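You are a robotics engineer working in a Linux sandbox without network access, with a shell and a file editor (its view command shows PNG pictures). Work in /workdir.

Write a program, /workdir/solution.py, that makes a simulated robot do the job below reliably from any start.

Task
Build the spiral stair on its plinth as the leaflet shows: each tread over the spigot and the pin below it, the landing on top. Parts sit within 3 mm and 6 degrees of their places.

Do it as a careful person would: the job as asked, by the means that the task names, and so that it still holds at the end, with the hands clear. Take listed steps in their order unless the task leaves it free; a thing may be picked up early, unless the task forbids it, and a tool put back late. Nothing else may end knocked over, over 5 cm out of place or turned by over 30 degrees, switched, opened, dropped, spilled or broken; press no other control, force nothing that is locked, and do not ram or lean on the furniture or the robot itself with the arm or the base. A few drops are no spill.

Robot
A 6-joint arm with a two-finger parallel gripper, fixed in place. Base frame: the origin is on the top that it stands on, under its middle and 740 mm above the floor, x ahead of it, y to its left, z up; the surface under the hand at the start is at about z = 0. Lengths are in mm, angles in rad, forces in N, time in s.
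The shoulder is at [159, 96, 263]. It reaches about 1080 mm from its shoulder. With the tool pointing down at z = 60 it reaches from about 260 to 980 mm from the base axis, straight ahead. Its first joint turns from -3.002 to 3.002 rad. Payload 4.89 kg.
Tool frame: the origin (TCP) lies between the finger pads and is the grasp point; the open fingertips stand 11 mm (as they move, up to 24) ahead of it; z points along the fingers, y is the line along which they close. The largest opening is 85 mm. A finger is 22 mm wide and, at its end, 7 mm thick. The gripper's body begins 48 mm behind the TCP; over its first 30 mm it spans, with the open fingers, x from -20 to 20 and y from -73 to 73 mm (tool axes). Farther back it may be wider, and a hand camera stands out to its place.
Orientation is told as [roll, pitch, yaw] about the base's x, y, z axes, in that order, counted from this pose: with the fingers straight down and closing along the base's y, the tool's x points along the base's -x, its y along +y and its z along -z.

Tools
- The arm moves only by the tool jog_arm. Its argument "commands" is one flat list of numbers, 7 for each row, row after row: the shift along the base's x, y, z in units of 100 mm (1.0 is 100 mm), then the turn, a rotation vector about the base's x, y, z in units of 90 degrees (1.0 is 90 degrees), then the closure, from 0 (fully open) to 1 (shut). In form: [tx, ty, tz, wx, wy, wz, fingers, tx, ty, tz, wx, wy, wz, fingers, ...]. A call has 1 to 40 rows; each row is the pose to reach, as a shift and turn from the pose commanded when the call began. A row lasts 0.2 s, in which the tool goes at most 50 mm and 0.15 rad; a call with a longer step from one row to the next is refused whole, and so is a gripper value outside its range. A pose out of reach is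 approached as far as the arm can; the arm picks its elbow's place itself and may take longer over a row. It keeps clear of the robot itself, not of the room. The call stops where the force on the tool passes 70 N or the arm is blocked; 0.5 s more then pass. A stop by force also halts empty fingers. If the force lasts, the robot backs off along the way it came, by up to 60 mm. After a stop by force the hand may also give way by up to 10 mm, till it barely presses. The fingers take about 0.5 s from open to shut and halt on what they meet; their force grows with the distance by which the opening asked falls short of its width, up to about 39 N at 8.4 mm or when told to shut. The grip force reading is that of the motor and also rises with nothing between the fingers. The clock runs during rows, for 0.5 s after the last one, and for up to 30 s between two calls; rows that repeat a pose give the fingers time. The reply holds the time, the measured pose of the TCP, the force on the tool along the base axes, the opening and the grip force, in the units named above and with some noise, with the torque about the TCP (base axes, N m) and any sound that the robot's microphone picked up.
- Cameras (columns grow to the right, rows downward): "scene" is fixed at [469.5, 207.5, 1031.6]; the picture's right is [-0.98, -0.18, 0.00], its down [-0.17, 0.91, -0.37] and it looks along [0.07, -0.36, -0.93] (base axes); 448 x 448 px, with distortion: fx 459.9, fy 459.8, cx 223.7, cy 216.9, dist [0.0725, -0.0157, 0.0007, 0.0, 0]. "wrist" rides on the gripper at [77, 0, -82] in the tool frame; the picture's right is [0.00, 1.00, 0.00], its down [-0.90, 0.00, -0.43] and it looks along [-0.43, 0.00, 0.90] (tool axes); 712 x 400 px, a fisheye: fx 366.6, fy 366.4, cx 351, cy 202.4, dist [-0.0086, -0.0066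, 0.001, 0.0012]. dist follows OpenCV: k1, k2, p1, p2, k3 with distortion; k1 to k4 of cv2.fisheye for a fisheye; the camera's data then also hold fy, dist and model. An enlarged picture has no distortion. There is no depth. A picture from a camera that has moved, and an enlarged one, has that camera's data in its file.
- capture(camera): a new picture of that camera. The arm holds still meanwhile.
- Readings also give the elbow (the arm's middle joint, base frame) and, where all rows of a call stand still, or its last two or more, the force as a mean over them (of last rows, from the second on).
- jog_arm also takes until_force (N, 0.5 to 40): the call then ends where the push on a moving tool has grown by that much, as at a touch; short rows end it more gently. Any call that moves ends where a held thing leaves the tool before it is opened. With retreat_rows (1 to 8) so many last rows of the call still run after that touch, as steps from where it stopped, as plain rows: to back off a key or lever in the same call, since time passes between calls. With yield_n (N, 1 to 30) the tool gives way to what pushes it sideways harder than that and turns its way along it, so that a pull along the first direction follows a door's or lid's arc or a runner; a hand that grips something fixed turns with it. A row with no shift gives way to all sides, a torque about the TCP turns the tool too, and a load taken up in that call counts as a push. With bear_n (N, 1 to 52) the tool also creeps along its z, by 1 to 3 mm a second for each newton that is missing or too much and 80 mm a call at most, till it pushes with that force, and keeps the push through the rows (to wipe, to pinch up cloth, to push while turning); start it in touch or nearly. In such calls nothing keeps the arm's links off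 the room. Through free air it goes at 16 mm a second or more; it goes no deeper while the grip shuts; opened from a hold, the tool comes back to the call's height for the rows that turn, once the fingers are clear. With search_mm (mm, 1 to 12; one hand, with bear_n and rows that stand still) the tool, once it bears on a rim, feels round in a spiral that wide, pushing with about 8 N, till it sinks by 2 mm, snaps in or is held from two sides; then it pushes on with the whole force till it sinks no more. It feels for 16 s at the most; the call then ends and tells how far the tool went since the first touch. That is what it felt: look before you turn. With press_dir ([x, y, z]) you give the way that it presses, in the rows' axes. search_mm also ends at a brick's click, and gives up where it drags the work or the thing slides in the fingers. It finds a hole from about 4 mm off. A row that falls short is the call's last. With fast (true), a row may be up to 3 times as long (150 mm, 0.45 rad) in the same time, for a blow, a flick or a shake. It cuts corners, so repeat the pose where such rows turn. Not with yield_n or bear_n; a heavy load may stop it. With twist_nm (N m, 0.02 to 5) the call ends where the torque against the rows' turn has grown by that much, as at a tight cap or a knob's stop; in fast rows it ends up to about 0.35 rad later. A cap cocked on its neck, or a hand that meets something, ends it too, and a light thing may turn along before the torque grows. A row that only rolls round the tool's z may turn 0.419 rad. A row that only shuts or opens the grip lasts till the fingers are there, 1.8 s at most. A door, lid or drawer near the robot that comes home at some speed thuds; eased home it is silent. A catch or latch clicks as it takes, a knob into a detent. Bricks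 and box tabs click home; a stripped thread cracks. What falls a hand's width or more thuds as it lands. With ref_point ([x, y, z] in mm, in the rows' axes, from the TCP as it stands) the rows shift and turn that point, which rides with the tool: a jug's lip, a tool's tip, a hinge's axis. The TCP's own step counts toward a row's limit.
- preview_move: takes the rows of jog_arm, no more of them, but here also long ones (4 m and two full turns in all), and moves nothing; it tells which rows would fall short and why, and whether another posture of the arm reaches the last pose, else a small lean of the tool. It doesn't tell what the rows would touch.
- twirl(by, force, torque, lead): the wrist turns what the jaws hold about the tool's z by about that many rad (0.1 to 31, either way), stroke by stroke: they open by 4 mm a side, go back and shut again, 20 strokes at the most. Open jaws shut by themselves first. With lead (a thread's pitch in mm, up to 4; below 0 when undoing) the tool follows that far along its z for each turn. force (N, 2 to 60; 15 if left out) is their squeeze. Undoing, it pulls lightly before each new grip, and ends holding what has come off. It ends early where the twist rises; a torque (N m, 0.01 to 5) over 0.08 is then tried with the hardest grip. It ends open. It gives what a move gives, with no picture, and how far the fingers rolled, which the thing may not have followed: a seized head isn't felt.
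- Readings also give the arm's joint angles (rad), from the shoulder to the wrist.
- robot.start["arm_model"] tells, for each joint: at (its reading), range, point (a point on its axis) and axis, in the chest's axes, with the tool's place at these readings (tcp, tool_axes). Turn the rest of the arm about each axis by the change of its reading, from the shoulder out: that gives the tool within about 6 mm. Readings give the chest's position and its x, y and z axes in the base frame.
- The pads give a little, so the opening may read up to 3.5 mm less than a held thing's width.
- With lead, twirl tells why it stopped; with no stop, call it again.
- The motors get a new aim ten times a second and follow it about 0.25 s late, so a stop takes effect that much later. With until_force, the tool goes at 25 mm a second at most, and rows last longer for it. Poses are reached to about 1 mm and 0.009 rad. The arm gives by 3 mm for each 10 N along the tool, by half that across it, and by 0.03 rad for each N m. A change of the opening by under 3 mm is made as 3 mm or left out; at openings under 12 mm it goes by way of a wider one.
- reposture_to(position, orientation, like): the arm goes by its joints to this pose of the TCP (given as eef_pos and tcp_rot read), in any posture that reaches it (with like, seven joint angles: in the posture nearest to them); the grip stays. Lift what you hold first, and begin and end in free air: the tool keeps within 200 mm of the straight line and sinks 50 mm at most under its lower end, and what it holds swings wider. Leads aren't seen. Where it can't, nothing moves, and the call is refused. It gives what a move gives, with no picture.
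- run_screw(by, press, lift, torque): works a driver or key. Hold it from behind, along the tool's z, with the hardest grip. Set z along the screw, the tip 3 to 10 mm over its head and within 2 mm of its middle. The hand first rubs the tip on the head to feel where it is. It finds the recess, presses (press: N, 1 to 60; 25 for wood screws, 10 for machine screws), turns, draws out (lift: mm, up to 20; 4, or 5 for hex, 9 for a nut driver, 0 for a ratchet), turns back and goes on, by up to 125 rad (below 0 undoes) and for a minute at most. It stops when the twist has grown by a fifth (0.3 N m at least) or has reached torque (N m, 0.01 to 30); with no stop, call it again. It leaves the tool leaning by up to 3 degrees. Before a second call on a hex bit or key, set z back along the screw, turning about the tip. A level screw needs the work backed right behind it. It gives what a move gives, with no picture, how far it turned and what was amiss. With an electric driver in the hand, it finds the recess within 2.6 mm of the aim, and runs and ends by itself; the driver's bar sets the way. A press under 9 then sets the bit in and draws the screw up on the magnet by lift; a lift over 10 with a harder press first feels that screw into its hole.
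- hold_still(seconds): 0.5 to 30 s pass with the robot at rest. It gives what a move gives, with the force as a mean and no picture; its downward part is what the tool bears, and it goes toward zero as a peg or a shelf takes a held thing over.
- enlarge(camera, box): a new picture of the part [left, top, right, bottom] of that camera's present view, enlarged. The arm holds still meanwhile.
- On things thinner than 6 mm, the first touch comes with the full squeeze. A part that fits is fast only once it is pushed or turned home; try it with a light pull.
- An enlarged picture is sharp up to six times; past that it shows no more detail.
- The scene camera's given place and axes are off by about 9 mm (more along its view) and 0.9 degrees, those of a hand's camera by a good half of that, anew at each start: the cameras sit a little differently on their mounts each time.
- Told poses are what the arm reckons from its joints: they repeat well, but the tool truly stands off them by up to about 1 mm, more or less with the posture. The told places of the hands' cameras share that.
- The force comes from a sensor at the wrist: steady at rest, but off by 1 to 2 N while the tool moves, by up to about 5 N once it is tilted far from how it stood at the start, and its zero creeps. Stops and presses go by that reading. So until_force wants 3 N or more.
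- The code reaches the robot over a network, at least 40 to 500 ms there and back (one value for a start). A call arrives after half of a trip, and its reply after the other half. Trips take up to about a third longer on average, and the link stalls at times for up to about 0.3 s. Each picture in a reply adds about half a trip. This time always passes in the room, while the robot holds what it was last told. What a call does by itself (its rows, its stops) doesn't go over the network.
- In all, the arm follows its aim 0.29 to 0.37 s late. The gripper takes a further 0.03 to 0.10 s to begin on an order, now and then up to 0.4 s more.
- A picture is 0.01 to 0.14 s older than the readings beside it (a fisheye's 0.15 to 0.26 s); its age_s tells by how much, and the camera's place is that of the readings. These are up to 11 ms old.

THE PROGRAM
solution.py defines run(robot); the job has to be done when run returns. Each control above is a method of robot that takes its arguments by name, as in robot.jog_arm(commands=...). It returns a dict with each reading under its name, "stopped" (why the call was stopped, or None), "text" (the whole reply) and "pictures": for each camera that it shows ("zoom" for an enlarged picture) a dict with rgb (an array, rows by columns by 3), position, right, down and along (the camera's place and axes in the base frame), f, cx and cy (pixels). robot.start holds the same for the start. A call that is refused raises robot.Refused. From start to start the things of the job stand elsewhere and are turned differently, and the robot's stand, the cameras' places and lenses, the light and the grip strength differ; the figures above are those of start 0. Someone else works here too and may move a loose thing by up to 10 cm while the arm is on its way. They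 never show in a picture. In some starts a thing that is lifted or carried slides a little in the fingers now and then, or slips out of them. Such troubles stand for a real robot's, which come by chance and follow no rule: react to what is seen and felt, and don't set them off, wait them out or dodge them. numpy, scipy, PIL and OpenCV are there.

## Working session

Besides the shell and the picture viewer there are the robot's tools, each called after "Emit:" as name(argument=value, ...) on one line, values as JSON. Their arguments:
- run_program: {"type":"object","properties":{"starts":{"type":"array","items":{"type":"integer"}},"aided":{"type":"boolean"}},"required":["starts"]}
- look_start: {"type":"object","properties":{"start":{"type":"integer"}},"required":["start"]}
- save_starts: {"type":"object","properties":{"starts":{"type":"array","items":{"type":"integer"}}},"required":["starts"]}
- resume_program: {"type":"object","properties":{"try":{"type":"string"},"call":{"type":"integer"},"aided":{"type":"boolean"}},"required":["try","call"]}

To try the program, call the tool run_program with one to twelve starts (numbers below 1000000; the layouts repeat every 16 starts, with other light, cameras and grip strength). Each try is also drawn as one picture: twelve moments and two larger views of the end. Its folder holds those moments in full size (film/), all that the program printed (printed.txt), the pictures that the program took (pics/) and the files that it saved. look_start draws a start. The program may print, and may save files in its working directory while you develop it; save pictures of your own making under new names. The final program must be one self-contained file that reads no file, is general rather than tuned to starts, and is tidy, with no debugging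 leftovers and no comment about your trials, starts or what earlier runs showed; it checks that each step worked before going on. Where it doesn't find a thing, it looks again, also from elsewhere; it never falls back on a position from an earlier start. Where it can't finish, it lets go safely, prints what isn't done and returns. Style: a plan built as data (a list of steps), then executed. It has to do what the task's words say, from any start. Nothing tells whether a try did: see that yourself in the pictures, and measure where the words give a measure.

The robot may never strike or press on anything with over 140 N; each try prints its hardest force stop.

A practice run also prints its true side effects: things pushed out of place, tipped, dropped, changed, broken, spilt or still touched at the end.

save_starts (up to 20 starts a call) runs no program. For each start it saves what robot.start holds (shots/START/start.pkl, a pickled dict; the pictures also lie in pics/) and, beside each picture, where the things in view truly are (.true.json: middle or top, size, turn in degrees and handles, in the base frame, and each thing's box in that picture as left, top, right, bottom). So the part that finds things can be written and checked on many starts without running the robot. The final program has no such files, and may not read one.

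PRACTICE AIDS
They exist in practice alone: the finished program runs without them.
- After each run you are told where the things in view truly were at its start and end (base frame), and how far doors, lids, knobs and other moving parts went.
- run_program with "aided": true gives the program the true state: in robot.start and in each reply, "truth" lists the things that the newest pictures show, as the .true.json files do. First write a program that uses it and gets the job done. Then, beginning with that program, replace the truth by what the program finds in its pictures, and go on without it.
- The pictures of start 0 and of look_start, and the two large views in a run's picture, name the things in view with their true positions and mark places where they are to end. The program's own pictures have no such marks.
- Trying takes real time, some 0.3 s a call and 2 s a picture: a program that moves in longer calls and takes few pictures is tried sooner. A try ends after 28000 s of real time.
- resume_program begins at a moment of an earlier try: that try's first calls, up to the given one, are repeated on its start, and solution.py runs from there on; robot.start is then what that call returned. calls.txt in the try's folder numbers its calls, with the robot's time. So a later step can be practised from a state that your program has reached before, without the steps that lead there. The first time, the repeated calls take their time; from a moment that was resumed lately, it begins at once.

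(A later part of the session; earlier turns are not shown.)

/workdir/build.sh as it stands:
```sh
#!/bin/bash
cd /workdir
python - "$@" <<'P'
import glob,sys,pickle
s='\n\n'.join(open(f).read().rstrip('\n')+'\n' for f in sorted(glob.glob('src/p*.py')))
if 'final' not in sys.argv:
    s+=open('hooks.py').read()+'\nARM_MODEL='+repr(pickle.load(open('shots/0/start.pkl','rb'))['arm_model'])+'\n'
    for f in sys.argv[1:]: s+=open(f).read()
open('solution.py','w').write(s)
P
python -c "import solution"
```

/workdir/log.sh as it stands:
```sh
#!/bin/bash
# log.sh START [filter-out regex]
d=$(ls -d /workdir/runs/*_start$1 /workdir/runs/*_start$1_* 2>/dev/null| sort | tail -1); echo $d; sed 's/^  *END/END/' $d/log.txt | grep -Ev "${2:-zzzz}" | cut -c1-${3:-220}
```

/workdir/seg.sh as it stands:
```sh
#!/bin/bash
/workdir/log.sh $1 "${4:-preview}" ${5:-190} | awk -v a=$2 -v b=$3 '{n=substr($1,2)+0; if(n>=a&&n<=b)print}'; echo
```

```bash
cd /workdir && cat src/p7_survey.py
```

```text
# ---------------------------------------------------------------- finding and measuring

class Surveyor(Bench):
    """Finds the things on the bench and keeps their poses up to date."""

    def __init__(self, robot):
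        super().__init__(robot)
        self.lens = View(robot.start["pictures"]["wrist"])
        self.mount = inverse(self.arm.tool) @ self.lens.told
        self.correction = np.eye(4)          # of the hand camera's told pose
        self.scene_shift = np.zeros(3)       # and of the scene camera's
        self.last_seen = []                  # spots at which lost parts were
        self.stair_moved = False

    # ---- pictures

    def blocked(self, view, tool, but=()):
        things = [Part(finger_shape(2 * round(self.arm.width / 2)), tool), *self.things([*but, self.leaflet])]
        if self.held and self.held not in but:
            things.append(self.held.carried_by(tool))
        view.blockers = [(thing.shape, thing.place) for thing in things]
        return view

    def tool_in(self, view):
        """The tool's pose when a picture was taken from the hand."""
        return view.told @ inverse(self.mount)

    def foreseen(self, tool, but=()):
        """The hand camera's view from a pose of the tool, without taking a picture."""
        view = copy.copy(self.lens)
        view.camera = tool @ self.mount @ self.correction
        return self.blocked(view, tool, but)

    def overview(self, picture=None):
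        view = View(picture or self.robot.capture(camera="scene")["pictures"]["scene"])
        view.camera = shifted(view.told, self.scene_shift)
        return self.blocked(view, self.arm.tool)

    def snap(self, points=None, room=0.0, but=()):
        """A picture from the hand, enlarged on the points with `room` mm around them."""
        if points is None:
            picture = self.robot.capture(camera="wrist")["pictures"]["wrist"]
        else:
            wide = self.foreseen(self.arm.tool)
            pixels, size = wide.project(points), np.array(wide.rgb.shape[1::-1])
            border = 6 + room * wide.focal / norm(points.mean(0) - wide.camera[:3, 3])
            low = np.clip(pixels.min(0) - border, [40, 0], size - [100, 60])
            high = np.clip(pixels.max(0) + border, low + 60, size - [40, 0])
            picture = self.robot.enlarge(camera="wrist", box=[int(v) for v in (*low, *high)])["pictures"]["zoom"]
        view = View(picture, self.correction)
        return self.blocked(view, self.tool_in(view), but)

    def look_at(self, thing, distance, spin=None, tilt=0.25):
        """Brings the hand to where its camera sees the thing from about that far. False if it cannot."""
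        arm, middle, points = self.arm, thing.middle(), thing.wire()[::len(thing.shape.wire) // 60]
        wanted = arm.spin(arm.commanded) if spin is None else spin
        asides = (-0.6, 0.6) if self.held else (0.0,)
        options = []
        for yaw, more, farther, aside in product(np.radians(range(0, 360, 20)), (0, 0.2, 0.4), (1, 1.3, 1.6), asides):
            rotation = about_z(yaw) @ FINGERS_DOWN
            sight = distance * farther * np.array([-np.sin(tilt + more), aside, np.cos(tilt + more)])
            tool = pose(rotation, middle - rotation @ (self.mount[:3, 3] + sight))
            if arm.reaches(tool) and tool[2, 3] > 140:
                unseen = 1 - self.foreseen(tool, [thing]).shows(points).mean()
                options.append((abs(arm.spin(tool) - wanted) + 3 * more + 3 * farther + 8 * unseen, tool))
        if not self.held:
            arm.opening = FULL_OPENING
        return self.go(tool for _, tool in sorted(options, key=lambda option: option[0]))

    def other_side(self):
        """An angle of the last joint that gives the camera a new view."""
        return wrap(self.arm.spin(self.arm.commanded) + 2.2)

    # ---- measuring

    def measure(self, thing, span):
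        """Finds the thing within `span` mm of its known place and notes its pose. False if it is not there."""
        view = self.snap(thing.wire(), span, [thing])
        place, share = locate(view, thing.shape, spun(thing.shape, thing.place, (-0.05, 0.0, 0.05)), span)
        if share >= SURE:
            thing.place = place
        return share >= SURE

    def measure_held(self):
        """Finds how the part sits in the fingers. False if the picture does not show that."""
        part = self.held
        if self.arm.width < 2.0:
            raise Setback(f"the {part.shape.name} has left the fingers")
        view = self.snap(part.carried_by(self.arm.tool).wire(), 4.0, [part])
        pivot = pose(None, UP * self.grip.handle.height)
        slides = list(product((-0.1, 0.0, 0.1), np.arange(-0.6, 0.61, 0.06), np.arange(-0.3, 0.31, 0.06)))
        for turns in ([(0, 0, 0)], slides):
            guesses = [self.tool_in(view) @ part.place @ pivot @ pose(turn(slide)) @ inverse(pivot) for slide in turns]
            place, share = locate(view, part.shape, guesses, 14.0, tries=6)
            if share >= CERTAIN:
                break
        if share >= SURE:
            part.place = inverse(self.tool_in(view)) @ place
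        return share >= SURE

    # ---- the plinth

    def find_plinth(self):
        """Sights the plinth, if need be with the arm out of the way, then measures it from above."""
        arm, scene = self.arm, View(self.robot.start["pictures"]["scene"]).camera
        watched = scene[:3, 3] - scene[:3, 2] * scene[2, 3] / scene[2, 2]
        lookout = arm.tool_at(arm.shoulder * LEVEL + unit(arm.outward(watched)) * 420 + UP * 350, -UP, 0.0)
        for aside in (None, 0.5, -0.5, 0.0):
            self.stair = None
            if aside is not None and not self.go([swung(lookout, arm.shoulder, aside)]):
                continue
            score, place = max(map(plinth_sighting, (self.overview(), self.snap())), key=lambda sighting: sighting[0])
            if score > 1.2 and norm(place[:3, 3] - watched) < 450:
                self.stair = Part(PLINTH, place)
                self.go([self.aloft(arm.tool_at(place[:3, 3], -UP, 0.0), 350.0)])
                if self.look_at(self.stair, 330.0) and self.measure_stair():
                    return
        self.stair = None
        raise Setback("the plinth is not to be seen")

    def measure_stair(self):
        """Finds the plinth and what is on it, within a hand's width of its known place."""
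        stair, spread = self.stair, (10, 10, 10, 0.02, 0.02, 0.1)
        view = self.snap(stair.wire(), 90.0, [stair])
        guesses = [shifted(stair.place, offset) @ pose(about_z(angle)) for angle in np.radians(range(-45, 45, 3))
                   for offset in box_corners((-75, 0, 75), (-75, 0, 75), (0,))]
        place, _ = locate(view, stair.shape, guesses, 45.0, spread=spread)
        quarters = [refine(view, stair.shape, place @ pose(about_z(k * np.pi / 2)), spread, 2.0) for k in range(4)]
        shares = [view.support(stair.shape, quarter)[0] for quarter in quarters]
        if max(shares) >= SURE:
            stair.place, self.stair_moved = levelled(quarters[np.argmax(shares)]), False
        return max(shares) >= SURE

    def calibrate(self):
        """Finds how the cameras truly sit, from views of the plinth, and where the leaflet stands."""
        stair, sights, around = self.stair, [], []
        self.stair_moved = True              # till the views agree
        for spin, tilt, distance in ((0.0, 0.35, 330.0), (-2.0, 0.15, 270.0), (2.0, 0.5, 270.0)):
            self.look_at(stair, distance, spin, tilt)
            view = self.snap(stair.wire(), 15.0, [stair])
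            around.append(self.snap())
            place, share = locate(view, PLINTH, spun(PLINTH, stair.place, (-0.03, 0, 0.03)), 35.0,
                                  spread=(10, 10, 10, 0.02, 0.02, 0.1))
            if share < SURE:
                raise Setback("the plinth is not where it was")
            sights.append((view.told, inverse(view.camera) @ place))
        corners = PLINTH.face + UP * PLINTH_TOP

        def plinth(numbers):
            return pose(about_z(heading(stair.place) + numbers[8]), stair.place[:3, 3] * LEVEL + [*numbers[6:8], 0.0])

        def misses(numbers):
            seen = [apply(told @ nudged(np.eye(4), numbers[:6]) @ place, corners) for told, place in sights]
            return np.r_[np.ravel(seen - apply(plinth(numbers), corners)), numbers[:3] / 10, numbers[3:6] / 0.015]

        fit = least_squares(misses, np.zeros(9), x_scale="jac")
        if abs(fit.fun[:-6]).max() > 2.5:
            raise Setback("the views of the plinth do not agree")
        self.correction, stair.place, self.stair_moved = nudged(np.eye(4), fit.x[:6]), plinth(fit.x), False
        first_picture = self.robot.start["pictures"]["scene"]
        shift = (stair.place - plinth_sighting(View(first_picture))[1])[:3, 3]
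        self.scene_shift = shift if norm(shift) < 70 else np.zeros(3)
        for view in around:
            view.camera = view.told @ self.correction
        self.leaflet = Part(LEAFLET, leaflet_pose([*around, self.overview(first_picture)], stair.place))

    # ---- the loose parts

    def missing(self):
        """The kinds of part of which fewer are known than the stair needs."""
        known = [part.shape for part in (*self.built, *self.loose, self.held) if part]
        return [shape for shape in (TREAD, LANDING) if known.count(shape) < KIT.count(shape)]

    def lose(self, part):
        """Forgets where a part is, along with its neighbours, which it may have pushed."""
        near = [other for other in self.loose if norm((other.middle() - part.middle()) * LEVEL) < 180]
        self.last_seen = [lost.middle() * LEVEL + UP * MAP_HEIGHT for lost in (part, *near)]
        self.loose = [other for other in self.loose if other not in near]

    def may_lie_at(self, spot):
        """Whether a spot is on the open bench, and not taken by a known part."""
        back, aside, _ = apply(inverse(self.leaflet.place), spot)
        return (norm(spot - self.stair.place[:3, 3]) < 650 and back < (0 if abs(aside) < 210 else WALL_BEHIND_LEAFLET)
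                and all(norm((spot - part.middle()) * LEVEL) > 42 for part in self.loose))

    def identify(self, spot, thorough):
        """Tries the parts, in ever less likely poses, on a picture of the spot, and notes the one that fits."""
        view = self.snap(spot + box_corners((-60, 60), (-60, 60), (-20, 60)), 35.0)
        sight = (spot - view.camera[:3, 3]) / (spot[2] - view.camera[2, 3])
        flat, low = [np.eye(3)], [BOARD_TOP / 2]
        rounds = [([0], flat, low), ([1, 2, 3], flat, low)]
        if thorough and norm((spot - self.stair.place[:3, 3]) * LEVEL) < 130:
            rounds.append((range(4), flat, [seat(level)[2, 3] for level in range(len(self.built) + 1)]))
        if thorough:
            rounds.append((range(4), [turn(tilt) for tilt in polar(0.3, np.arange(6) * np.pi / 3)], low))
        known = [*self.loose, *(part.carried_by(self.stair.place) for part in self.built)]
        best, best_share = None, SURE if thorough else SURE + 0.08
        for kinds, tilts, heights in rounds:
            for shape in (TREAD, LANDING):
                rests = [resting(shape, tilt @ stances(shape)[kind], spot + sight * (height + MAP_HEIGHT - spot[2]), height)
                         for kind, tilt, height in product(kinds, tilts, heights)]
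                guesses = [guess for rest in rests for guess in spun(shape, rest, np.radians(range(0, 360, 6)))]
                place, share = locate(view, shape, guesses, 50.0, tries=6, spread=(8, 8, 8, 0.15, 0.15, 0.15))
                if share > best_share and not any(alike(place, part.place, 15.0, np.inf) for part in known):
                    best, best_share = Part(shape, place), share
            if best_share >= CERTAIN:
                break
        if best:
            self.loose.append(best)

    def find_parts(self):
        """Looks where parts were lost, where the scene camera shows some, then all round, till all are known."""
        if not self.missing():
            return
        centre, row = self.stair.place[:3, 3] * LEVEL + UP * MAP_HEIGHT, heading(self.leaflet.place) + np.pi / 2
        sighted = [spot for spot in patches(self.overview()) if 120 < norm(spot - centre) < 480]
        around = centre + polar(280.0, row + np.radians([0, 180, 40, 140, 90]))
        spots = [*self.last_seen, *sighted[:8], *around, centre]
        looks = [(spot, thorough) for thorough in (False, True) for spot in spots]
        for spot, thorough in looks[:len(self.last_seen)] + [(spot, True) for spot in self.last_seen[:1]] + looks:
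            likely = Part(TREAD, resting(TREAD, np.eye(3), spot, 0.0))
            if self.may_lie_at(spot) and self.look_at(likely, 360.0, self.other_side() if thorough else None, 0.35):
                near = [patch for patch in patches(self.snap()) if norm(patch - spot) < 220]
                for patch in sorted(near, key=lambda patch: norm(patch - spot)) + [spot]:
                    if self.missing() and self.may_lie_at(patch):
                        self.identify(patch, thorough)
            if not self.missing():
                self.last_seen = []
                return
        raise Setback(f"a {self.missing()[0].name} is not to be found")
```

```bash
cd /workdir && cat src/p8_job.py
```

```text
# ---------------------------------------------------------------- the job

HOVER = 17.0                                 # a part this high over its seat is just clear of the spigot
OVERHEAD = 72.0                              # and this high it is clear of the balusters
MOST_HANDLINGS = 7                           # times that parts are taken in one attempt at a step


class Builder(Surveyor):
    """Takes the parts and sets them on the stair."""

    def __init__(self, robot):
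        super().__init__(robot)
        self.tried = []                      # poses of the tool at which parts were to be taken or parked

    def next_seat(self):
        return self.stair.place @ seat(len(self.built))

    def is_next(self, part):
        return len(self.built) < len(KIT) and part.shape is KIT[len(self.built)]

    def staleness(self, tool):
        """How often about this pose was tried before."""
        return sum(np.exp(-norm(np.divide(difference(tool, old), (40.0, 0.4))) ** 2) for old in self.tried)

    # ---- planning

    def over_seat(self, load, height):
        """The tool's pose at which its load is that high over the next seat."""
        return shifted(self.next_seat(), UP * height) @ inverse(load.place)

    def can_seat(self, grip, load, but=()):
        """Whether the hand, holding a part so, can set it on the stair and draw back."""
        path = [self.over_seat(load, height) for height in (0.0, HOVER, 35.0, 55.0, OVERHEAD)]
        path += [backed(path[0], distance) for distance in (25.0, 50.0, APPROACH)]
        return (grip.firm and self.is_next(load) and all(map(self.arm.reaches, path))
                and all(self.free(tool, grip.opening, 0.5, but) for tool in path))

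    def parkings(self, grip, load, stance, but=()):
        """Poses of the tool at which the load rests in that stance on the bare bench in front of the plinth."""
        pointing = load.place[2, :3]
        if slant(stance @ pointing) > MOST_LEAN + MOST_ROCK:
            return
        for aside, front in product((0, -120, 120, -240, 240), (360, 420)):
            spot = apply(self.leaflet.place, [-front, aside, 0.0])
            if not 390 < norm(self.arm.outward(spot)) < 800:
                continue
            rest = resting(load.shape, as_set_down(stance, pointing), spot, 0.0)
            tools = [place @ inverse(load.place) for place in spun(load.shape, rest, np.radians(range(0, 360, 30)))]
            for tool in sorted(filter(self.arm.reaches, tools), key=lambda tool: abs(self.arm.spin(tool))):
                path = [tool, shifted(tool, UP * OVERHEAD), backed(tool, APPROACH)]
                if (all(map(self.arm.reaches, path)) and self.clear(load.carried_by(tool), 25.0, but, -np.inf)
                        and all(self.free(tool, grip.opening, 1.0, but) for tool in path)):
                    yield tool

    def can_take(self, part, grip, margin):
        """Whether the hand can come to the grip and lift the part away."""
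        tool, load = part.place @ grip.tool, Part(part.shape, inverse(grip.tool))
        way_in = [backed(tool, distance) for distance in (0.0, 15.0, 35.0, 60.0, APPROACH)]
        way_out = [shifted(tool, UP * HOVER) for tool in way_in]
        floor = np.clip(part.wire()[:, 2].min(), 0.0, BOARD_TOP)
        return (all(map(self.arm.reaches, way_in + way_out))
                and all(self.free(tool, grip.opening, margin, [part], floor) for tool in way_in)
                and all(self.clear(load.carried_by(tool), margin - 2.0, [part]) for tool in way_out))

    def pick_plans(self, part, stance, margin):
        """Costs and grips for taking the part and parking it in that stance or, with none, seating it."""
        options = []
        for grip in grips(part.shape):
            tool = part.place @ grip.tool
            leans = slant(tool[:3, 2]), slant(grip.tool[:3, 2] if stance is None else stance @ grip.tool[:3, 2])
            if leans[0] < MOST_LEAN and leans[1] < MOST_LEAN + MOST_ROCK and (grip.firm or stance is not None):
                effort = sum(leans) * 0.7 + norm(leans) ** 2 + self.staleness(tool) * (0.2 if grip.firm else 1.5)
                options.append((effort, grip))
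        for effort, rough in sorted(options, key=lambda option: option[0] + option[1].cost):
            if not self.arm.reaches(part.place @ rough.tool):
                continue
            grip = next((grip for grip in rough.variants if self.can_take(part, grip, margin)), None)
            if grip:
                load = Part(part.shape, inverse(grip.tool))
                if (self.can_seat(grip, load, [part]) if stance is None
                        else next(self.parkings(grip, load, stance, [part]), None) is not None):
                    yield effort + grip.cost, grip

    def choices(self):
        """Parts and grips to go on with, the best first. A part in the stair's way comes before all others."""
        in_way = [part for part in self.loose if clash(STAIRWELL, self.stair.place, part.shape, part.place, 0.0)]
        parts = in_way or list(filter(self.is_next, self.loose))
        for kinds, margin in product(([None], [0], [1, 2], [3]), (3.0, 0.7)):
            plans = []
            for part, kind in product(parts, kinds):
                stance = None if kind is None else stances(part.shape)[kind]
                if stance is None or lean(stance) < lean(part.place) + 0.6:
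                    way = norm(part.middle() - self.stair.middle()) / 300
                    plans += [(cost + way, part, grip) for cost, grip in islice(self.pick_plans(part, stance, margin), 6)]
            yield from (plan[1:] for plan in sorted(plans, key=lambda plan: plan[0]))

    # ---- handling

    def approach(self):
        """Brings the open hand over the part that is best taken next."""
        for part, grip in self.choices():
            tool, self.arm.opening = part.place @ grip.tool, grip.opening + 20
            path = self.route(backed(tool, APPROACH), [tool])
            if path:
                self.tried.append(tool)
                self.arm.move(path)
                return part, grip
        self.loose = []
        raise Setback(f"no {KIT[len(self.built)].name} can be gripped where it lies")

    def pick(self):
        arm = self.arm
        part, grip = self.approach()
        name, planned = part.shape.name, part.place
        if not self.measure(part, 15.0):
            self.lose(part)
            raise Setback(f"the {name} is no longer where it was")
        if not alike(planned, part.place, 8.0, 0.1):
            raise Setback(f"the {name} has shifted")
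        arm.opening = grip.opening
        arm.move(line(arm.commanded, backed(part.place @ grip.tool, APPROACH), 20.0))
        touched = arm.slide(part.place @ grip.tool, 5.0, until_force=6.0)
        if touched or not self.measure(part, 8.0) or not alike(part.place @ grip.tool, arm.tool, 5.0, 0.15):
            arm.slide(backed(arm.commanded, APPROACH))
            raise Setback(f"the fingers did not get round the {name}")
        if not alike(part.place @ grip.tool, arm.tool, 1.2, 0.03):
            arm.slide(part.place @ grip.tool, 3.0, until_force=6.0)
        arm.set_opening(0.0)
        self.loose.remove(part)
        self.held, self.grip = Part(part.shape, inverse(grip.tool)), grip
        if abs(arm.width - grip.width) > 4.5:
            self.release()
            raise Setback(f"the fingers did not close on the {name} as planned")
        lifted = shifted(arm.commanded, UP * HOVER)
        arm.move(line(arm.commanded, lifted, 5.0) + line(lifted, backed(lifted, APPROACH), 20.0))

    def release(self):
        """Opens the fingers, draws back, and returns the part as it was left."""
        part = self.held.carried_by(self.arm.tool)
        self.arm.set_opening(self.grip.opening)
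        self.held = None
        self.loose.append(part)
        self.arm.slide(backed(self.arm.commanded, APPROACH), 15.0)
        return part

    def lower(self):
        """Lowers the held part till it stands on what is under it."""
        height = self.held.carried_by(self.arm.commanded).wire()[:, 2].min()
        self.arm.slide(shifted(self.arm.commanded, -UP * (height + 1.0)), 3.0, until_force=4.0)

    def park(self):
        """Sets the held part down on the bench, upright if it can be, and looks how it came to rest."""
        goals = (tool for stance in stances(self.held.shape) for tool in self.parkings(self.grip, self.held, stance))
        if not self.go(shifted(tool, UP * OVERHEAD) for tool in goals):
            raise Setback(f"there is no place to set the {self.held.shape.name} down")
        self.lower()
        part = self.release()
        down = -part.place[2, :3]
        stance = min(stances(part.shape), key=lambda stance: slant(stance @ down))
        part.place = part.place @ pose(turn(unit(cross(-stance[2], down)) * slant(stance @ down)))
        if not (self.look_at(part, 280.0) and self.measure(part, 25.0)):
            self.lose(part)

    def measure_seat(self):
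        """Looks past the held part at the top of the stair."""
        stair, over = self.stair, self.over_seat(self.held, OVERHEAD + 8)
        top = self.built[-1] if self.built else Part(PLINTH, np.eye(4))
        points = apply(stair.place @ seat(len(self.built) - 1), TREAD.wire[abs(TREAD.wire[:, 2] - 28) < 9])
        sideways = unit(over[:3, 1] * LEVEL)
        options = [shifted(over, aside * sideways + back * cross(UP, sideways))
                   for aside, back in product((-90, -65, -40, 65, 90, 115), (-30, 0, 30))]
        options.sort(key=lambda tool: difference(tool, over)[0] / 400 - self.foreseen(tool, [stair]).shows(points).mean())
        if not self.go(options):
            return False
        seen = self.measure_held()
        view = self.snap(points, 12.0 if self.built else 45.0, [stair])
        place, share = locate(view, top.shape, [stair.place @ top.place], 8.0, spread=(3, 3, 1, 0.004, 0.004, 0.05))
        if share < SURE:
            self.stair_moved = True
            raise Setback("the stair is no longer where it was")
        stair.place = levelled(place) @ inverse(top.place)
        return seen

    def set_on_stair(self):
        """Lowers the held part over the spigot and the pin, and lets go once it is on them."""
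        arm, load = self.arm, self.held
        over = self.over_seat(load, OVERHEAD)
        arm.move(line(arm.commanded, over, 25.0))
        try:
            arm.move(line(over, self.over_seat(load, HOVER), 5.0), until_force=6.0)
            if not self.measure_held():
                raise Setback(f"it is not to be seen how the {load.shape.name} sits in the fingers")
            arm.move(line(arm.commanded, self.over_seat(load, HOVER), 5.0))
            arm.slide(self.over_seat(load, -3.5), 1.5, until_force=12.0)
            gap = load.carried_by(arm.tool).place[2, 3] - self.next_seat()[2, 3]
            if not -2.5 < gap < SPIGOT_HEIGHT - 2.0 or arm.width < 2.0:
                raise Setback(f"the {load.shape.name} did not go over the spigot")
        except Setback:
            arm.slide(shifted(arm.commanded, UP * (over[2, 3] - arm.commanded[2, 3])), 8.0)
            raise
        part = self.release()
        arm.set_opening(FULL_OPENING)
        if not (self.measure(part, 8.0) or self.look_at(part, 260.0, self.other_side()) and self.measure(part, 15.0)):
            self.lose(part)
        if not self.count_in():
            raise Setback(f"the {part.shape.name} does not sit in its place")

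    def count_in(self):
        """Counts a part that was seen on the next seat as built."""
        for part in filter(self.is_next, self.loose):
            if alike(part.place, self.next_seat(), 3.0, 0.04) and abs((part.place - self.next_seat())[2, 3]) < 2.0:
                self.loose.remove(part)
                self.built.append(Part(part.shape, seat(len(self.built))))
                self.stair.shape = Shape("stair").join(self.stair.shape, np.eye(4)).join(part.shape, self.built[-1].place)
                return True
        return False

    # ---- steps

    def add_part(self, level):
        """Brings the stair up to its part number `level`. A part may have to be set down and taken anew."""
        for _ in range(MOST_HANDLINGS):
            if not self.held:
                self.find_parts()
                self.count_in()
                if len(self.built) > level:
                    return
                self.pick()
            if (self.measure_held() and self.can_seat(self.grip, self.held)
                    and self.measure_seat() and self.can_seat(self.grip, self.held)):
                self.set_on_stair()
            else:
                self.park()
        raise Setback("setting the part down and taking it anew did not help")

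    def check_stair(self):
        """With the hand well clear, sees that every part is in its place on the plinth."""
        stair = self.stair
        if not (self.look_at(stair, 340.0, self.other_side()) and self.measure_stair()):
            raise Setback("the stair is not to be seen as it should be")
        view = self.snap(stair.wire(), 5.0, [stair])
        parts, others = [part.carried_by(stair.place) for part in self.built], view.blockers
        for number, part in enumerate(parts, 1):
            view.blockers = others + [(other.shape, other.place) for other in parts if other is not part]
            place, share = locate(view, part.shape, [part.place], 4.0, spread=(2, 2, 1, 0.01, 0.01, 0.05))
            if share < SURE - 0.1 or not alike(place, part.place, 3.0, np.radians(6.0)):
                raise Setback(f"part {number} is not seen within 3 mm and 6 degrees of its place")

    def take_stock(self):
        """After a setback: notes a lost part, brings the hand into the clear, and finds a moved stair."""
        arm = self.arm
        arm.read(self.robot.hold_still(seconds=0.5))
        if self.held and arm.width < 2.0:
            self.lose(self.held.carried_by(arm.tool))
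            self.held = None
        if not self.passable(arm.commanded, 5.0):
            arm.slide(backed(shifted(arm.commanded, UP * 25), 35.0), 5.0, until_force=10.0)
        if self.stair_moved and not (self.look_at(self.stair, 400.0) and self.measure_stair()):
            if not (self.look_at(self.stair, 400.0, self.other_side()) and self.measure_stair()):
                raise Setback("the stair is not to be found")

    def let_go(self):
        """Leaves the hand empty and clear."""
        with suppress(Setback, self.robot.Refused):
            self.take_stock()
        with suppress(Setback, self.robot.Refused):
            if self.held:
                self.park()
        with suppress(self.robot.Refused):
            if self.held:
                self.lower()
                self.release()

    def carry_out(self, step):
        """Attempts a step till it has worked. False if it never did."""
        for attempt in range(step.attempts):
            try:
                if attempt:
                    self.take_stock()
                step.action(self, *step.arguments)
                return True
            except (Setback, self.robot.Refused) as setback:
                print(f"{step.name}: {setback}")
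        return False


Step = namedtuple("Step", "name action arguments attempts")
PLAN = [Step("find the plinth", Builder.find_plinth, (), 3),
        Step("calibrate the cameras", Builder.calibrate, (), 4),
        Step("find the treads and the landing", Builder.find_parts, (), 3),
        *[Step(f"fit tread {level + 1}", Builder.add_part, (level,), 10) for level in range(5)],
        Step("fit the landing", Builder.add_part, (5,), 10),
        Step("check the stair", Builder.check_stair, (), 3)]


def run(robot):
    builder = Builder(robot)
    for number, step in enumerate(PLAN):
        if not builder.carry_out(step):
            builder.let_go()
            print("Not done:", "; ".join(step.name for step in PLAN[number:]))
            return
    print("The stair is built.")
```

```bash
cd /workdir && ./build.sh
```

```text
(no output)
```

Emit:
run_program(starts=[0,4,5,9,11,12], aided=true)

```text
start 0: the program ran to its end; ended at 432 s after 211 calls; force stops 0; side effects: none; picture: runs/014_start0/film.png
truly, at the start (base frame, mm): stair plinth middle [502.0, -277.0, 17.0], turned -171.0 degrees; stair tread middle [735.0, -262.0, 46.0], turned -3.0 degrees; stair tread middle [782.0, -28.0, 38.0], turned 80.0 degrees; stair tread middle [842.0, -388.0, 46.0], turned -28.0 degrees; stair tread middle [323.0, -187.0, 46.0], turned -85.0 degrees; stair tread middle [202.0, -187.0, 46.0], turned -92.0 degrees; stair landing middle [221.0, -344.0, 52.0], turned 86.0 degrees; leaflet middle [514.0, -512.0, 133.0], turned -178.0 degrees; tread board middle [752.0, -257.0, 4.0], turned -179.0 degrees; landing board middle [265.0, -260.0, 4.0], turned 180.0 degrees
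truly, at the end (base frame, mm): stair plinth middle [502.0, -277.0, 17.0], turned -171.0 degrees; stair tread middle [468.0, -267.0, 84.0], turned 164.0 degrees; stair tread middle [472.0, -294.0, 108.0], turned -151.0 degrees; stair tread middle [493.0, -311.0, 132.0], turned -106.0 degrees; stair tread middle [485.0, -246.0, 60.0], turned 119.0 degrees; stair tread middle [521.0, -308.0, 156.0], turned -61.0 degrees; stair landing middle [542.0, -270.0, 186.0], turned -16.0 degrees; leaflet middle [514.0, -512.0, 133.0], turned -178.0 degrees; landing board middle [265.0, -260.0, 4.0], turned 180.0 degrees; tread board middle [752.0, -257.0, 4.0], turned -179.0 degrees
#211 The stair is built.
#211 END built 6 calls 211 real 394 cpu 52

start 4: the program ran to its end; ended at 971 s after 407 calls; force stops 0; side effects: none; picture: runs/014_start4/film.png
truly, at the start (base frame, mm): stair plinth middle [255.0, -528.0, 17.0], turned 177.0 degrees; stair tread middle [266.0, -223.0, 46.0], turned -42.0 degrees; stair tread middle [149.0, -368.0, 38.0], turned -92.0 degrees; stair tread middle [421.0, -232.0, 46.0], turned -65.0 degrees; stair tread middle [233.0, -725.0, 46.0], turned 1.0 degrees; stair tread middle [224.0, -846.0, 46.0], turned -6.0 degrees; stair landing middle [377.0, -753.0, 52.0], turned 169.0 degrees; tread board middle [310.0, -295.0, 4.0], turned -90.0 degrees; leaflet middle [561.0, -577.0, 133.0], turned -90.0 degrees
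truly, at the end (base frame, mm): stair plinth middle [255.0, -528.0, 17.0], turned 177.0 degrees; stair tread middle [266.0, -563.0, 156.0], turned -73.0 degrees; stair tread middle [239.0, -560.0, 132.0], turned -118.0 degrees; stair tread middle [221.0, -539.0, 108.0], turned -163.0 degrees; stair tread middle [244.0, -494.0, 60.0], turned 107.0 degrees; stair tread middle [223.0, -512.0, 84.0], turned 152.0 degrees; stair landing middle [295.0, -530.0, 186.0], turned -28.0 degrees; leaflet middle [561.0, -577.0, 133.0], turned -90.0 degrees; tread board middle [310.0, -295.0, 4.0], turned -90.0 degrees; landing board middle [309.0, -789.0, 4.0], turned -95.0 degrees
#86 find the treads and the landing: a tread is not to be found
#101 fit tread 1: stopped in row 8: the held thing left the tool; the commanded pose is now the measured one
#112 fit tread 1: the tread is no longer where it was
#196 fit tread 4: stopped in row 9: the held thing left the tool; the commanded pose is now the measured one
#303 fit tread 5: the fingers did not get round the tread
#378 fit the landing: the landing has shifted
#407 The stair is built.
#407 END built 6 calls 407 real 901 cpu 297

start 5: the program ran to its end; ended at 410 s after 208 calls; force stops 0; side effects: none; picture: runs/014_start5/film.png
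truly, at the start (base frame, mm): stair plinth middle [509.0, -183.0, 17.0], turned 173.0 degrees; stair tread middle [812.0, -114.0, 46.0], turned -87.0 degrees; stair tread middle [711.0, -36.0, 43.0], turned -171.0 degrees; stair tread middle [752.0, -252.0, 46.0], turned -173.0 degrees; stair tread middle [320.0, -134.0, 46.0], turned -88.0 degrees; stair tread middle [200.0, -129.0, 46.0], turned -93.0 degrees; stair landing middle [199.0, -278.0, 52.0], turned 165.0 degrees; tread board middle [754.0, -189.0, 4.0], turned -177.0 degrees
truly, at the end (base frame, mm): stair plinth middle [509.0, -183.0, 17.0], turned 173.0 degrees; stair tread middle [476.0, -191.0, 108.0], turned -167.0 degrees; stair tread middle [491.0, -213.0, 132.0], turned -122.0 degrees; stair tread middle [502.0, -149.0, 60.0], turned 103.0 degrees; stair tread middle [480.0, -164.0, 84.0], turned 148.0 degrees; stair tread middle [518.0, -218.0, 156.0], turned -77.0 degrees; stair landing middle [550.0, -187.0, 186.0], turned -32.0 degrees; leaflet middle [512.0, -456.0, 133.0], turned -179.0 degrees; landing board middle [258.0, -204.0, 4.0], turned 177.0 degrees; tread board middle [754.0, -189.0, 4.0], turned -177.0 degrees
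#42 fit tread 1: the tread is no longer where it was
#208 The stair is built.
#208 END built 6 calls 208 real 371 cpu 47

start 9: the program ran to its end; ended at 4240 s after 943 calls; force stops 0; side effects: none; picture: runs/014_start9/film.png
truly, at the start (base frame, mm): stair plinth middle [519.0, -287.0, 17.0], turned 179.0 degrees; stair tread middle [817.0, -237.0, 46.0], turned -90.0 degrees; stair tread middle [701.0, -178.0, 46.0], turned 71.0 degrees; stair tread middle [735.0, -389.0, 46.0], turned -90.0 degrees; stair tread middle [331.0, -229.0, 46.0], turned 25.0 degrees; stair tread middle [202.0, -237.0, 46.0], turned -92.0 degrees; stair landing middle [224.0, -415.0, 52.0], turned -86.0 degrees; lime spindle blank middle [50.0, -613.0, 23.0], turned 101.0 degrees; cherry spindle blank middle [-35.0, -605.0, 18.0], turned 84.0 degrees; leaflet middle [510.0, -550.0, 133.0], turned 180.0 degrees; landing board middle [265.0, -310.0, 4.0], turned 180.0 degrees; walnut spindle blank middle [-110.0, -590.0, 21.0], turned 92.0 degrees
truly, at the end (base frame, mm): stair plinth middle [519.0, -287.0, 17.0], turned 179.0 degrees; stair tread middle [655.0, -301.0, 26.0], turned -34.0 degrees; stair tread middle [487.0, -272.0, 84.0], turned 154.0 degrees; stair tread middle [486.0, -299.0, 108.0], turned -161.0 degrees; stair tread middle [508.0, -253.0, 60.0], turned 109.0 degrees; stair tread middle [202.0, -237.0, 46.0], turned -92.0 degrees; stair landing middle [224.0, -415.0, 52.0], turned -86.0 degrees; leaflet middle [510.0, -550.0, 133.0], turned 180.0 degrees; tread board middle [756.0, -310.0, 4.0], turned 180.0 degrees; landing board middle [265.0, -310.0, 4.0], turned 180.0 degrees
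#107 fit tread 4: the tread is no longer where it was
#133 fit tread 4: stopped in row 9: the held thing left the tool; the commanded pose is now the measured one
#235 fit tread 4: a tread is not to be found
#336 fit tread 4: a tread is not to be found
#437 fit tread 4: a tread is not to be found
#538 fit tread 4: a tread is not to be found
#639 fit tread 4: a tread is not to be found
#740 fit tread 4: a tread is not to be found
#842 fit tread 4: a tread is not to be found
#942 fit tread 4: a tread is not to be found
#943 Not done: fit tread 4; fit tread 5; fit the landing; check the stair
#943 END built 3 calls 943 real 5018 cpu 3086

start 11: the program ran to its end; ended at 405 s after 210 calls; force stops 1, the hardest at 70 N; side effects: none; picture: runs/014_start11/film.png
truly, at the start (base frame, mm): stair plinth middle [313.0, -522.0, 17.0], turned -92.0 degrees; stair tread middle [228.0, -226.0, 46.0], turned -153.0 degrees; stair tread middle [237.0, -354.0, 46.0], turned -6.0 degrees; stair tread middle [348.0, -259.0, 46.0], turned 91.0 degrees; stair tread middle [222.0, -721.0, 46.0], turned 111.0 degrees; stair tread middle [231.0, -859.0, 46.0], turned 0.0 degrees; stair landing middle [398.0, -884.0, 52.0], turned -20.0 degrees
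truly, at the end (base frame, mm): stair plinth middle [313.0, -522.0, 17.0], turned -92.0 degrees; stair tread middle [323.0, -557.0, 108.0], turned -74.0 degrees; stair tread middle [347.0, -513.0, 156.0], turned 16.0 degrees; stair tread middle [296.0, -553.0, 84.0], turned -119.0 degrees; stair tread middle [279.0, -532.0, 60.0], turned -163.0 degrees; stair tread middle [344.0, -540.0, 132.0], turned -29.0 degrees; stair landing middle [315.0, -484.0, 186.0], turned 61.0 degrees; leaflet middle [557.0, -554.0, 133.0], turned -90.0 degrees; tread board middle [310.0, -295.0, 4.0], turned -90.0 degrees; landing board middle [302.0, -794.0, 4.0], turned -88.0 degrees
#44 fit tread 1: the tread is no longer where it was
#60 fit tread 1: stopped in row 6: the force on the tool passed its limit at 70 N (the readings are from after the stop); the commanded pose is now the measured one
#210 The stair is built.
#210 END built 6 calls 210 real 407 cpu 63

start 12: the program ran to its end; ended at 183 s after 105 calls; force stops 0; side effects: none; picture: runs/014_start12/film.png
truly, at the start (base frame, mm): stair plinth middle [501.0, -323.0, 17.0], turned 178.0 degrees; stair tread middle [828.0, -149.0, 43.0], turned 136.0 degrees; stair tread middle [696.0, -237.0, 46.0], turned -96.0 degrees; stair tread middle [750.0, -372.0, 46.0], turned -176.0 degrees; stair tread middle [307.0, -227.0, 46.0], turned 89.0 degrees; stair tread middle [202.0, -237.0, 46.0], turned -92.0 degrees; stair landing middle [261.0, -387.0, 52.0], turned 166.0 degrees; tread board middle [755.0, -310.0, 4.0], turned 180.0 degrees
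truly, at the end (base frame, mm): stair plinth middle [501.0, -323.0, 17.0], turned 178.0 degrees; stair tread middle [828.0, -149.0, 43.0], turned 136.0 degrees; stair tread middle [696.0, -237.0, 46.0], turned -96.0 degrees; stair tread middle [750.0, -372.0, 46.0], turned -176.0 degrees; stair tread middle [307.0, -227.0, 46.0], turned 89.0 degrees; stair tread middle [202.0, -237.0, 46.0], turned -92.0 degrees; stair landing middle [261.0, -387.0, 52.0], turned 166.0 degrees; leaflet middle [494.0, -555.0, 133.0], turned 179.0 degrees; tread board middle [755.0, -310.0, 4.0], turned 180.0 degrees; landing board middle [265.0, -310.0, 4.0], turned 180.0 degrees
#34 find the plinth: the plinth is not to be seen
#69 find the plinth: the plinth is not to be seen
#104 find the plinth: the plinth is not to be seen
#105 Not done: find the plinth; calibrate the cameras; find the treads and the landing; fit tread 1; fit tread 2; fit tread 3; fit tread 4; fit tread 5; fit the landing; check the stair
#105 END built 0 calls 105 real 156 cpu 37
```

```bash
cd /workdir; ./seg.sh 12 0 36 'TRUE'; ./seg.sh 11 30 75 'zzz' 260
```

```text
/workdir/runs/014_start12
#7   fit001 plinth share 0.22 n 328 [426.2 -318.6 -1.0] yaw -1.4 lean 0.1 moved 71.9 cpu 0.8
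#16   fit002 plinth share 0.23 n 323 [425.8 -318.7 -1.0] yaw -1.4 lean 0.1 moved 72.7 cpu 0.6
#25   fit003 plinth share 0.26 n 335 [470.1 -321.9 11.6] yaw -1.4 lean 0.1 moved 75.3 cpu 0.7
#34   fit004 plinth share 0.21 n 380 [532.7 -323.3 7.8] yaw 0.2 lean 0.2 moved 114.5 cpu 0.9
#34 !! find the plinth: the plinth is not to be seen

#34   fit013 tread share 0.87 n 418 [260.2 -209.7 8.9] yaw -152.7 lean 0.2 moved 24.2 cpu 0.4
#34   fit014 landing share 0.41 n 573 [260.1 -209.6 9.4] yaw -152.8 lean 0.4 moved 15.5 cpu 0.7
#35   fit015 tread share 0.88 n 446 [203.0 -350.3 8.4] yaw -5.7 lean 0.5 moved 87.8 cpu 0.4
#35   fit016 landing share 0.40 n 623 [203.0 -350.1 9.1] yaw -40.8 lean 0.8 moved 88.0 cpu 0.9
#36   fit017 tread share 0.88 n 451 [349.7 -294.4 8.4] yaw 91.6 lean 0.3 moved 68.7 cpu 0.4
#36   fit018 landing share 0.38 n 618 [349.5 -294.0 9.0] yaw 91.6 lean 0.3 moved 83.4 cpu 0.7
#37   fit019 tread share 0.36 n 118 [117.5 -66.3 4.8] yaw -115.0 lean 5.8 moved 73.1 cpu 0.5
#37   fit020 landing share 0.45 n 92 [117.6 -78.6 3.8] yaw -148.4 lean 1.4 moved 69.0 cpu 0.7
#37   fit021 tread share 0.19 n 171 [98.0 -70.3 19.1] yaw -91.1 lean 90.2 moved 77.2 cpu 1.0
#37   fit022 landing share 0.32 n 70 [66.3 -131.1 89.8] yaw 54.6 lean 170.3 moved 137.7 cpu 1.2
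#41   fit023 tread share 0.89 n 435 [235.3 -754.3 8.4] yaw 111.4 lean 0.3 moved 45.8 cpu 0.4
#41   fit024 landing share 0.46 n 575 [235.6 -754.2 10.5] yaw 111.6 lean 2.3 moved 62.1 cpu 1.0
#41 find_parts  cpu 14.0
#43   TRUE [('stair tread', (266.0, -314.0, 46.0), -28.0, 0)]
#43 approach [203.0 -350.3 8.4] yaw -5.7 lean 0.5 grip w30 cost 1.0 [-3.0 0.0 29.7] yaw -0.0 lean 180.0 cpu 1.0
#44   fit025 tread share 0.07 n 288 [220.5 -335.7 7.9] yaw -4.4 lean 0.7 moved 22.9 cpu 0.2
#44 !! fit tread 1: the tread is no longer where it was
#50   fit026 tread share 0.84 n 402 [234.8 -297.9 7.6] yaw -27.3 lean 0.3 moved 89.6 cpu 0.4
#50   fit027 landing share 0.46 n 509 [233.6 -297.4 7.4] yaw -27.8 lean 2.6 moved 87.9 cpu 0.8
#51   fit028 tread share 0.91 n 428 [259.4 -210.3 8.4] yaw -152.7 lean 0.8 moved 20.7 cpu 0.4
#51   fit029 landing share 0.44 n 548 [259.3 -210.3 8.6] yaw -152.3 lean 1.7 moved 13.2 cpu 0.8
#52   fit030 tread share 0.90 n 470 [348.8 -294.9 9.2] yaw 91.5 lean 0.2 moved 62.7 cpu 0.4
#52   fit031 landing share 0.45 n 590 [348.9 -295.1 10.0] yaw 91.7 lean 0.5 moved 78.6 cpu 0.8
#52 find_parts  cpu 3.9
#54 approach [234.8 -297.9 7.6] yaw -27.3 lean 0.3 grip w30 cost 1.0 [-3.0 0.0 29.7] yaw -0.0 lean 180.0 cpu 1.6
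#55   fit032 tread share 0.88 n 350 [235.2 -297.6 8.4] yaw -27.4 lean 0.1 moved 1.0 cpu 0.1
#57   jog 108.2 [232.8, -296.0, 37.7] F [-0.2, -0.2, 0.5] w 46.0 []
#58   fit033 tread share 0.86 n 359 [235.4 -297.4 8.2] yaw -27.4 lean 0.0 moved 0.4 cpu 0.1
#59   TRUE [('stair tread', (267.0, -314.0, 46.0), -28.0, 0)]
#60   jog 111.8 [232.5, -295.9, 54.6] F [-0.9, 1.2, 3.7] w 31.5 ['stops so far: 1, the hardest at 70 N', 'stopped in row 6: the force on the tool passed its limit at 70 N (the readings are from after the stop); the c']
#60 !! fit tread 1: stopped in row 6: the force on the tool passed its limit at 70 N (the readings are from after the stop); the commanded pose is now the measured one
#62   fit034 tread share 0.19 n 336 [231.9 -304.4 24.5] yaw -27.7 lean 1.5 moved 8.0 cpu 0.1
#62   fit035 tread share 0.22 n 381 [226.3 -296.7 25.9] yaw -23.0 lean 35.2 moved 8.5 cpu 2.5
#62 measure_held off [0. 0. 0.] [0. 0. 0.] w 30.8 cpu 2.7
#64   jog 123.5 [118.6, -828.6, 101.2] F [-0.1, 0.3, -1.2] w 12.0 ['stops so far: 1, the hardest at 70 N']
#65   jog 128.2 [118.4, -828.1, 48.5] F [0.5, -0.2, 0.9] w 12.0 ['stops so far: 1, the hardest at 70 N', 'stopped in row 21: the force on the tool changed by as much as was asked; the commanded pose now lies on the r']
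#66   jog 129.8 [118.4, -828.1, 48.5] F [0.5, 0.1, 0.5] w 46.0 ['stops so far: 1, the hardest at 70 N']
#67   jog 132.0 [118.6, -828.4, 133.4] F [-0.1, 0.2, -0.4] w 46.0 ['stops so far: 1, the hardest at 70 N']
#69   jog 135.3 [103.2, -801.7, 246.1] F [0.1, -0.5, 0.4] w 84.9 ['stops so far: 1, the hardest at 70 N']
#70   fit036 tread share 0.69 n 389 [117.7 -825.5 3.3] yaw 114.5 lean 3.6 moved 15.5 cpu 0.3
#70 park  cpu 1.7
#72   jog 140.5 [237.2, -757.9, 122.8] F [-0.2, -0.4, 0.2] w 66.0 ['stops so far: 1, the hardest at 70 N']
#72 approach [235.3 -754.3 8.4] yaw 111.4 lean 0.3 grip w30 cost 1.0 [-3.0 0.0 29.7] yaw -0.0 lean 180.0 cpu 0.7
#73   fit037 tread share 0.81 n 348 [235.1 -754.3 8.0] yaw 111.7 lean 0.2 moved 0.4 cpu 0.2
#74   jog 142.1 [236.2, -757.9, 122.8] F [-0.2, -0.1, 0.4] w 46.0 ['stops so far: 1, the hardest at 70 N']
#75   jog 146.3 [236.1, -757.5, 38.1] F [0.1, 0.1, 0.4] w 46.0 ['stops so far: 1, the hardest at 70 N']
```

```bash
cd /workdir && ./seg.sh 9 120 160 'preview' 220 | head -70
```

```text
#121   fit052 tread share 0.91 n 470 [738.5 -222.2 7.7] yaw -79.0 lean 0.6 moved 108.0 cpu 0.4
#121   fit053 landing share 0.43 n 583 [738.3 -222.6 7.2] yaw -79.2 lean 0.8 moved 96.1 cpu 0.7
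#121 find_parts  cpu 8.3
#124 approach [738.5 -222.2 7.7] yaw -79.0 lean 0.6 grip w30 cost 1.0 [-3.0 0.0 29.7] yaw -0.0 lean 180.0 cpu 0.2
#125   fit054 tread share 0.71 n 347 [737.8 -221.5 7.5] yaw -78.8 lean 0.2 moved 1.0 cpu 0.3
#127   jog 217.2 [737.4, -218.2, 37.0] F [-0.4, 0.4, 0.3] w 46.4 []
#128   fit055 tread share 0.70 n 364 [738.0 -221.4 7.5] yaw -78.8 lean 0.1 moved 0.2 cpu 0.3
#130 pick  cpu 0.9
#131   fit056 tread share 0.73 n 339 [737.2 -221.2 109.4] yaw -78.6 lean 0.8 moved 0.4 cpu 0.2
#131 measure_held off [ 0.3 -0.1  0.1] [0.9 0.6 0.2] w 29.9 cpu 0.2
#133   jog 224.8 [629.6, -294.8, 203.1] F [-0.3, 1.3, -0.9] w 0.0 ['heard: thud', 'stopped in row 9: the held thing left the tool; the commanded pose is now the measured one']
#133 !! fit tread 4: stopped in row 9: the held thing left the tool; the commanded pose is now the measured one
#139   fit057 tread share 0.30 n 429 [624.7 -270.6 1.3] yaw -56.9 lean 6.6 moved 59.3 cpu 0.5
#139   fit058 landing share 0.25 n 548 [624.6 -282.3 4.2] yaw -54.3 lean 5.2 moved 55.9 cpu 0.6
#139   fit059 tread share 0.28 n 399 [606.8 -357.3 20.8] yaw 88.2 lean 90.7 moved 125.7 cpu 1.0
#139   fit060 landing share 0.23 n 621 [609.3 -288.4 17.3] yaw -91.4 lean 86.6 moved 54.7 cpu 1.1
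#140   fit061 tread share 0.25 n 439 [625.4 -271.9 4.1] yaw -58.1 lean 6.4 moved 69.6 cpu 0.5
#140   fit062 landing share 0.23 n 570 [624.5 -283.6 6.4] yaw -54.6 lean 4.3 moved 45.7 cpu 0.6
#140   fit063 tread share 0.34 n 351 [583.0 -360.1 18.6] yaw 89.1 lean 89.0 moved 92.1 cpu 0.8
#140   fit064 landing share 0.22 n 623 [607.0 -349.8 19.8] yaw 88.6 lean 89.9 moved 69.5 cpu 1.1
#144   fit065 tread share 0.38 n 459 [628.4 -274.7 6.0] yaw -33.2 lean 9.5 moved 36.5 cpu 0.6
#144   fit066 landing share 0.24 n 525 [621.6 -256.3 4.8] yaw -72.5 lean 2.5 moved 43.0 cpu 0.6
#144   fit067 tread share 0.28 n 511 [689.4 -314.9 21.6] yaw 155.0 lean 87.6 moved 91.4 cpu 1.1
#144   fit068 landing share 0.28 n 432 [607.8 -271.9 92.5] yaw -33.5 lean 175.9 moved 87.1 cpu 1.4
#144   fit069 tread share 0.35 n 475 [623.2 -272.2 20.7] yaw -33.0 lean 5.7 moved 58.3 cpu 3.9
#144   fit070 landing share 0.22 n 530 [612.7 -259.4 23.7] yaw -67.3 lean 3.3 moved 78.6 cpu 4.6
#144   fit071 tread share 0.33 n 420 [626.1 -264.4 13.7] yaw -60.3 lean 16.1 moved 58.9 cpu 6.1
#144   fit072 landing share 0.28 n 481 [625.7 -265.4 15.5] yaw -77.9 lean 15.9 moved 63.2 cpu 6.6
#145   fit073 tread share 0.38 n 459 [628.2 -274.7 6.3] yaw -33.1 lean 9.1 moved 101.7 cpu 0.6
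#145   fit074 landing share 0.25 n 489 [614.7 -266.0 9.9] yaw -66.7 lean 3.4 moved 114.2 cpu 0.6
#145   fit075 tread share 0.27 n 411 [614.7 -279.5 33.3] yaw -39.1 lean 136.5 moved 105.5 cpu 1.1
#145   fit076 landing share 0.24 n 591 [683.3 -251.5 17.9] yaw 172.2 lean 90.6 moved 16.7 cpu 1.2
#145   fit077 tread share 0.39 n 457 [629.9 -274.2 3.1] yaw -33.6 lean 11.3 moved 72.9 cpu 5.6
#145   fit078 landing share 0.26 n 384 [604.8 -265.5 86.8] yaw -33.1 lean 173.7 moved 142.0 cpu 6.8
#146   fit079 tread share 0.38 n 459 [628.3 -274.8 6.0] yaw -33.1 lean 9.4 moved 63.6 cpu 0.5
#146   fit080 landing share 0.18 n 633 [622.2 -280.9 4.3] yaw -56.0 lean 1.2 moved 47.1 cpu 0.6
#146   fit081 tread share 0.28 n 380 [621.3 -261.0 28.8] yaw -139.8 lean 129.6 moved 32.3 cpu 0.9
#146   fit082 landing share 0.20 n 437 [606.6 -271.5 88.4] yaw -29.5 lean 170.5 moved 69.8 cpu 1.1
#146   fit083 tread share 0.37 n 504 [602.0 -343.2 44.7] yaw 92.2 lean 78.0 moved 32.9 cpu 3.7
#146   fit084 landing share 0.20 n 553 [612.5 -273.0 22.5] yaw -68.6 lean 2.7 moved 111.5 cpu 5.1
#146   fit085 tread share 0.39 n 521 [657.5 -326.0 35.5] yaw -94.8 lean 106.4 moved 76.0 cpu 5.3
#146   fit086 landing share 0.36 n 515 [633.7 -357.1 31.3] yaw 113.3 lean 106.2 moved 24.8 cpu 6.8
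#150   fit087 tread share 0.38 n 458 [628.6 -274.8 5.1] yaw -33.2 lean 10.0 moved 36.2 cpu 0.5
#150   fit088 landing share 0.22 n 541 [619.2 -256.8 7.0] yaw -72.2 lean 1.9 moved 45.5 cpu 0.5
#150   fit089 tread share 0.28 n 471 [698.7 -303.3 19.6] yaw 170.8 lean 90.2 moved 86.2 cpu 0.8
#150   fit090 landing share 0.29 n 430 [607.9 -272.4 91.5] yaw -33.3 lean 175.8 moved 86.6 cpu 1.2
#151   fit091 tread share 0.37 n 459 [628.4 -274.8 6.0] yaw -33.2 lean 9.3 moved 97.5 cpu 0.5
#151   fit092 landing share 0.20 n 540 [618.9 -257.0 7.7] yaw -72.2 lean 1.5 moved 106.6 cpu 0.6
#151   fit093 tread share 0.25 n 553 [709.7 -256.3 19.2] yaw 170.8 lean 90.6 moved 8.4 cpu 1.0
#151   fit094 landing share 0.21 n 447 [607.5 -272.4 92.2] yaw -34.8 lean 170.8 moved 103.8 cpu 1.1
#152   fit095 tread share 0.37 n 457 [628.5 -274.6 5.6] yaw -33.1 lean 9.9 moved 63.6 cpu 0.6
#152   fit096 landing share 0.18 n 632 [622.0 -281.0 4.8] yaw -56.0 lean 1.3 moved 47.2 cpu 0.7
#152   fit097 tread share 0.28 n 380 [621.1 -261.0 29.4] yaw -139.7 lean 129.7 moved 32.5 cpu 1.1
#152   fit098 landing share 0.20 n 445 [606.6 -271.7 90.2] yaw -29.4 lean 169.6 moved 71.6 cpu 1.1
#156   fit099 tread share 0.33 n 459 [627.7 -271.5 -0.7] yaw -39.1 lean 5.8 moved 37.6 cpu 0.6
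#156   fit100 landing share 0.25 n 481 [618.8 -272.9 3.7] yaw -68.9 lean 4.4 moved 48.6 cpu 0.6
#156   fit101 tread share 0.23 n 354 [552.1 -256.5 16.8] yaw 4.9 lean 88.0 moved 100.9 cpu 0.9
#156   fit102 landing share 0.27 n 434 [609.0 -272.8 87.7] yaw -30.9 lean 172.4 moved 86.6 cpu 1.2
#157   fit103 tread share 0.30 n 426 [625.8 -266.7 3.6] yaw -45.8 lean 7.6 moved 105.8 cpu 0.5
#157   fit104 landing share 0.25 n 480 [619.8 -273.2 1.4] yaw -69.3 lean 5.7 moved 109.2 cpu 0.5
#157   fit105 tread share 0.22 n 484 [627.6 -337.9 22.8] yaw 105.9 lean 86.0 moved 127.9 cpu 0.9
#157   fit106 landing share 0.26 n 427 [614.5 -267.5 92.3] yaw -35.6 lean 172.1 moved 102.9 cpu 1.0
#158   fit107 tread share 0.32 n 460 [626.8 -269.9 2.2] yaw -39.2 lean 5.4 moved 74.0 cpu 0.5
#158   fit108 landing share 0.26 n 489 [619.5 -272.9 3.5] yaw -69.3 lean 5.4 moved 72.2 cpu 0.5
#158   fit109 tread share 0.26 n 384 [621.4 -260.9 29.7] yaw -139.1 lean 129.0 moved 53.4 cpu 0.9
#158   fit110 landing share 0.27 n 376 [609.3 -325.4 90.0] yaw 64.6 lean 172.6 moved 104.4 cpu 1.0
```

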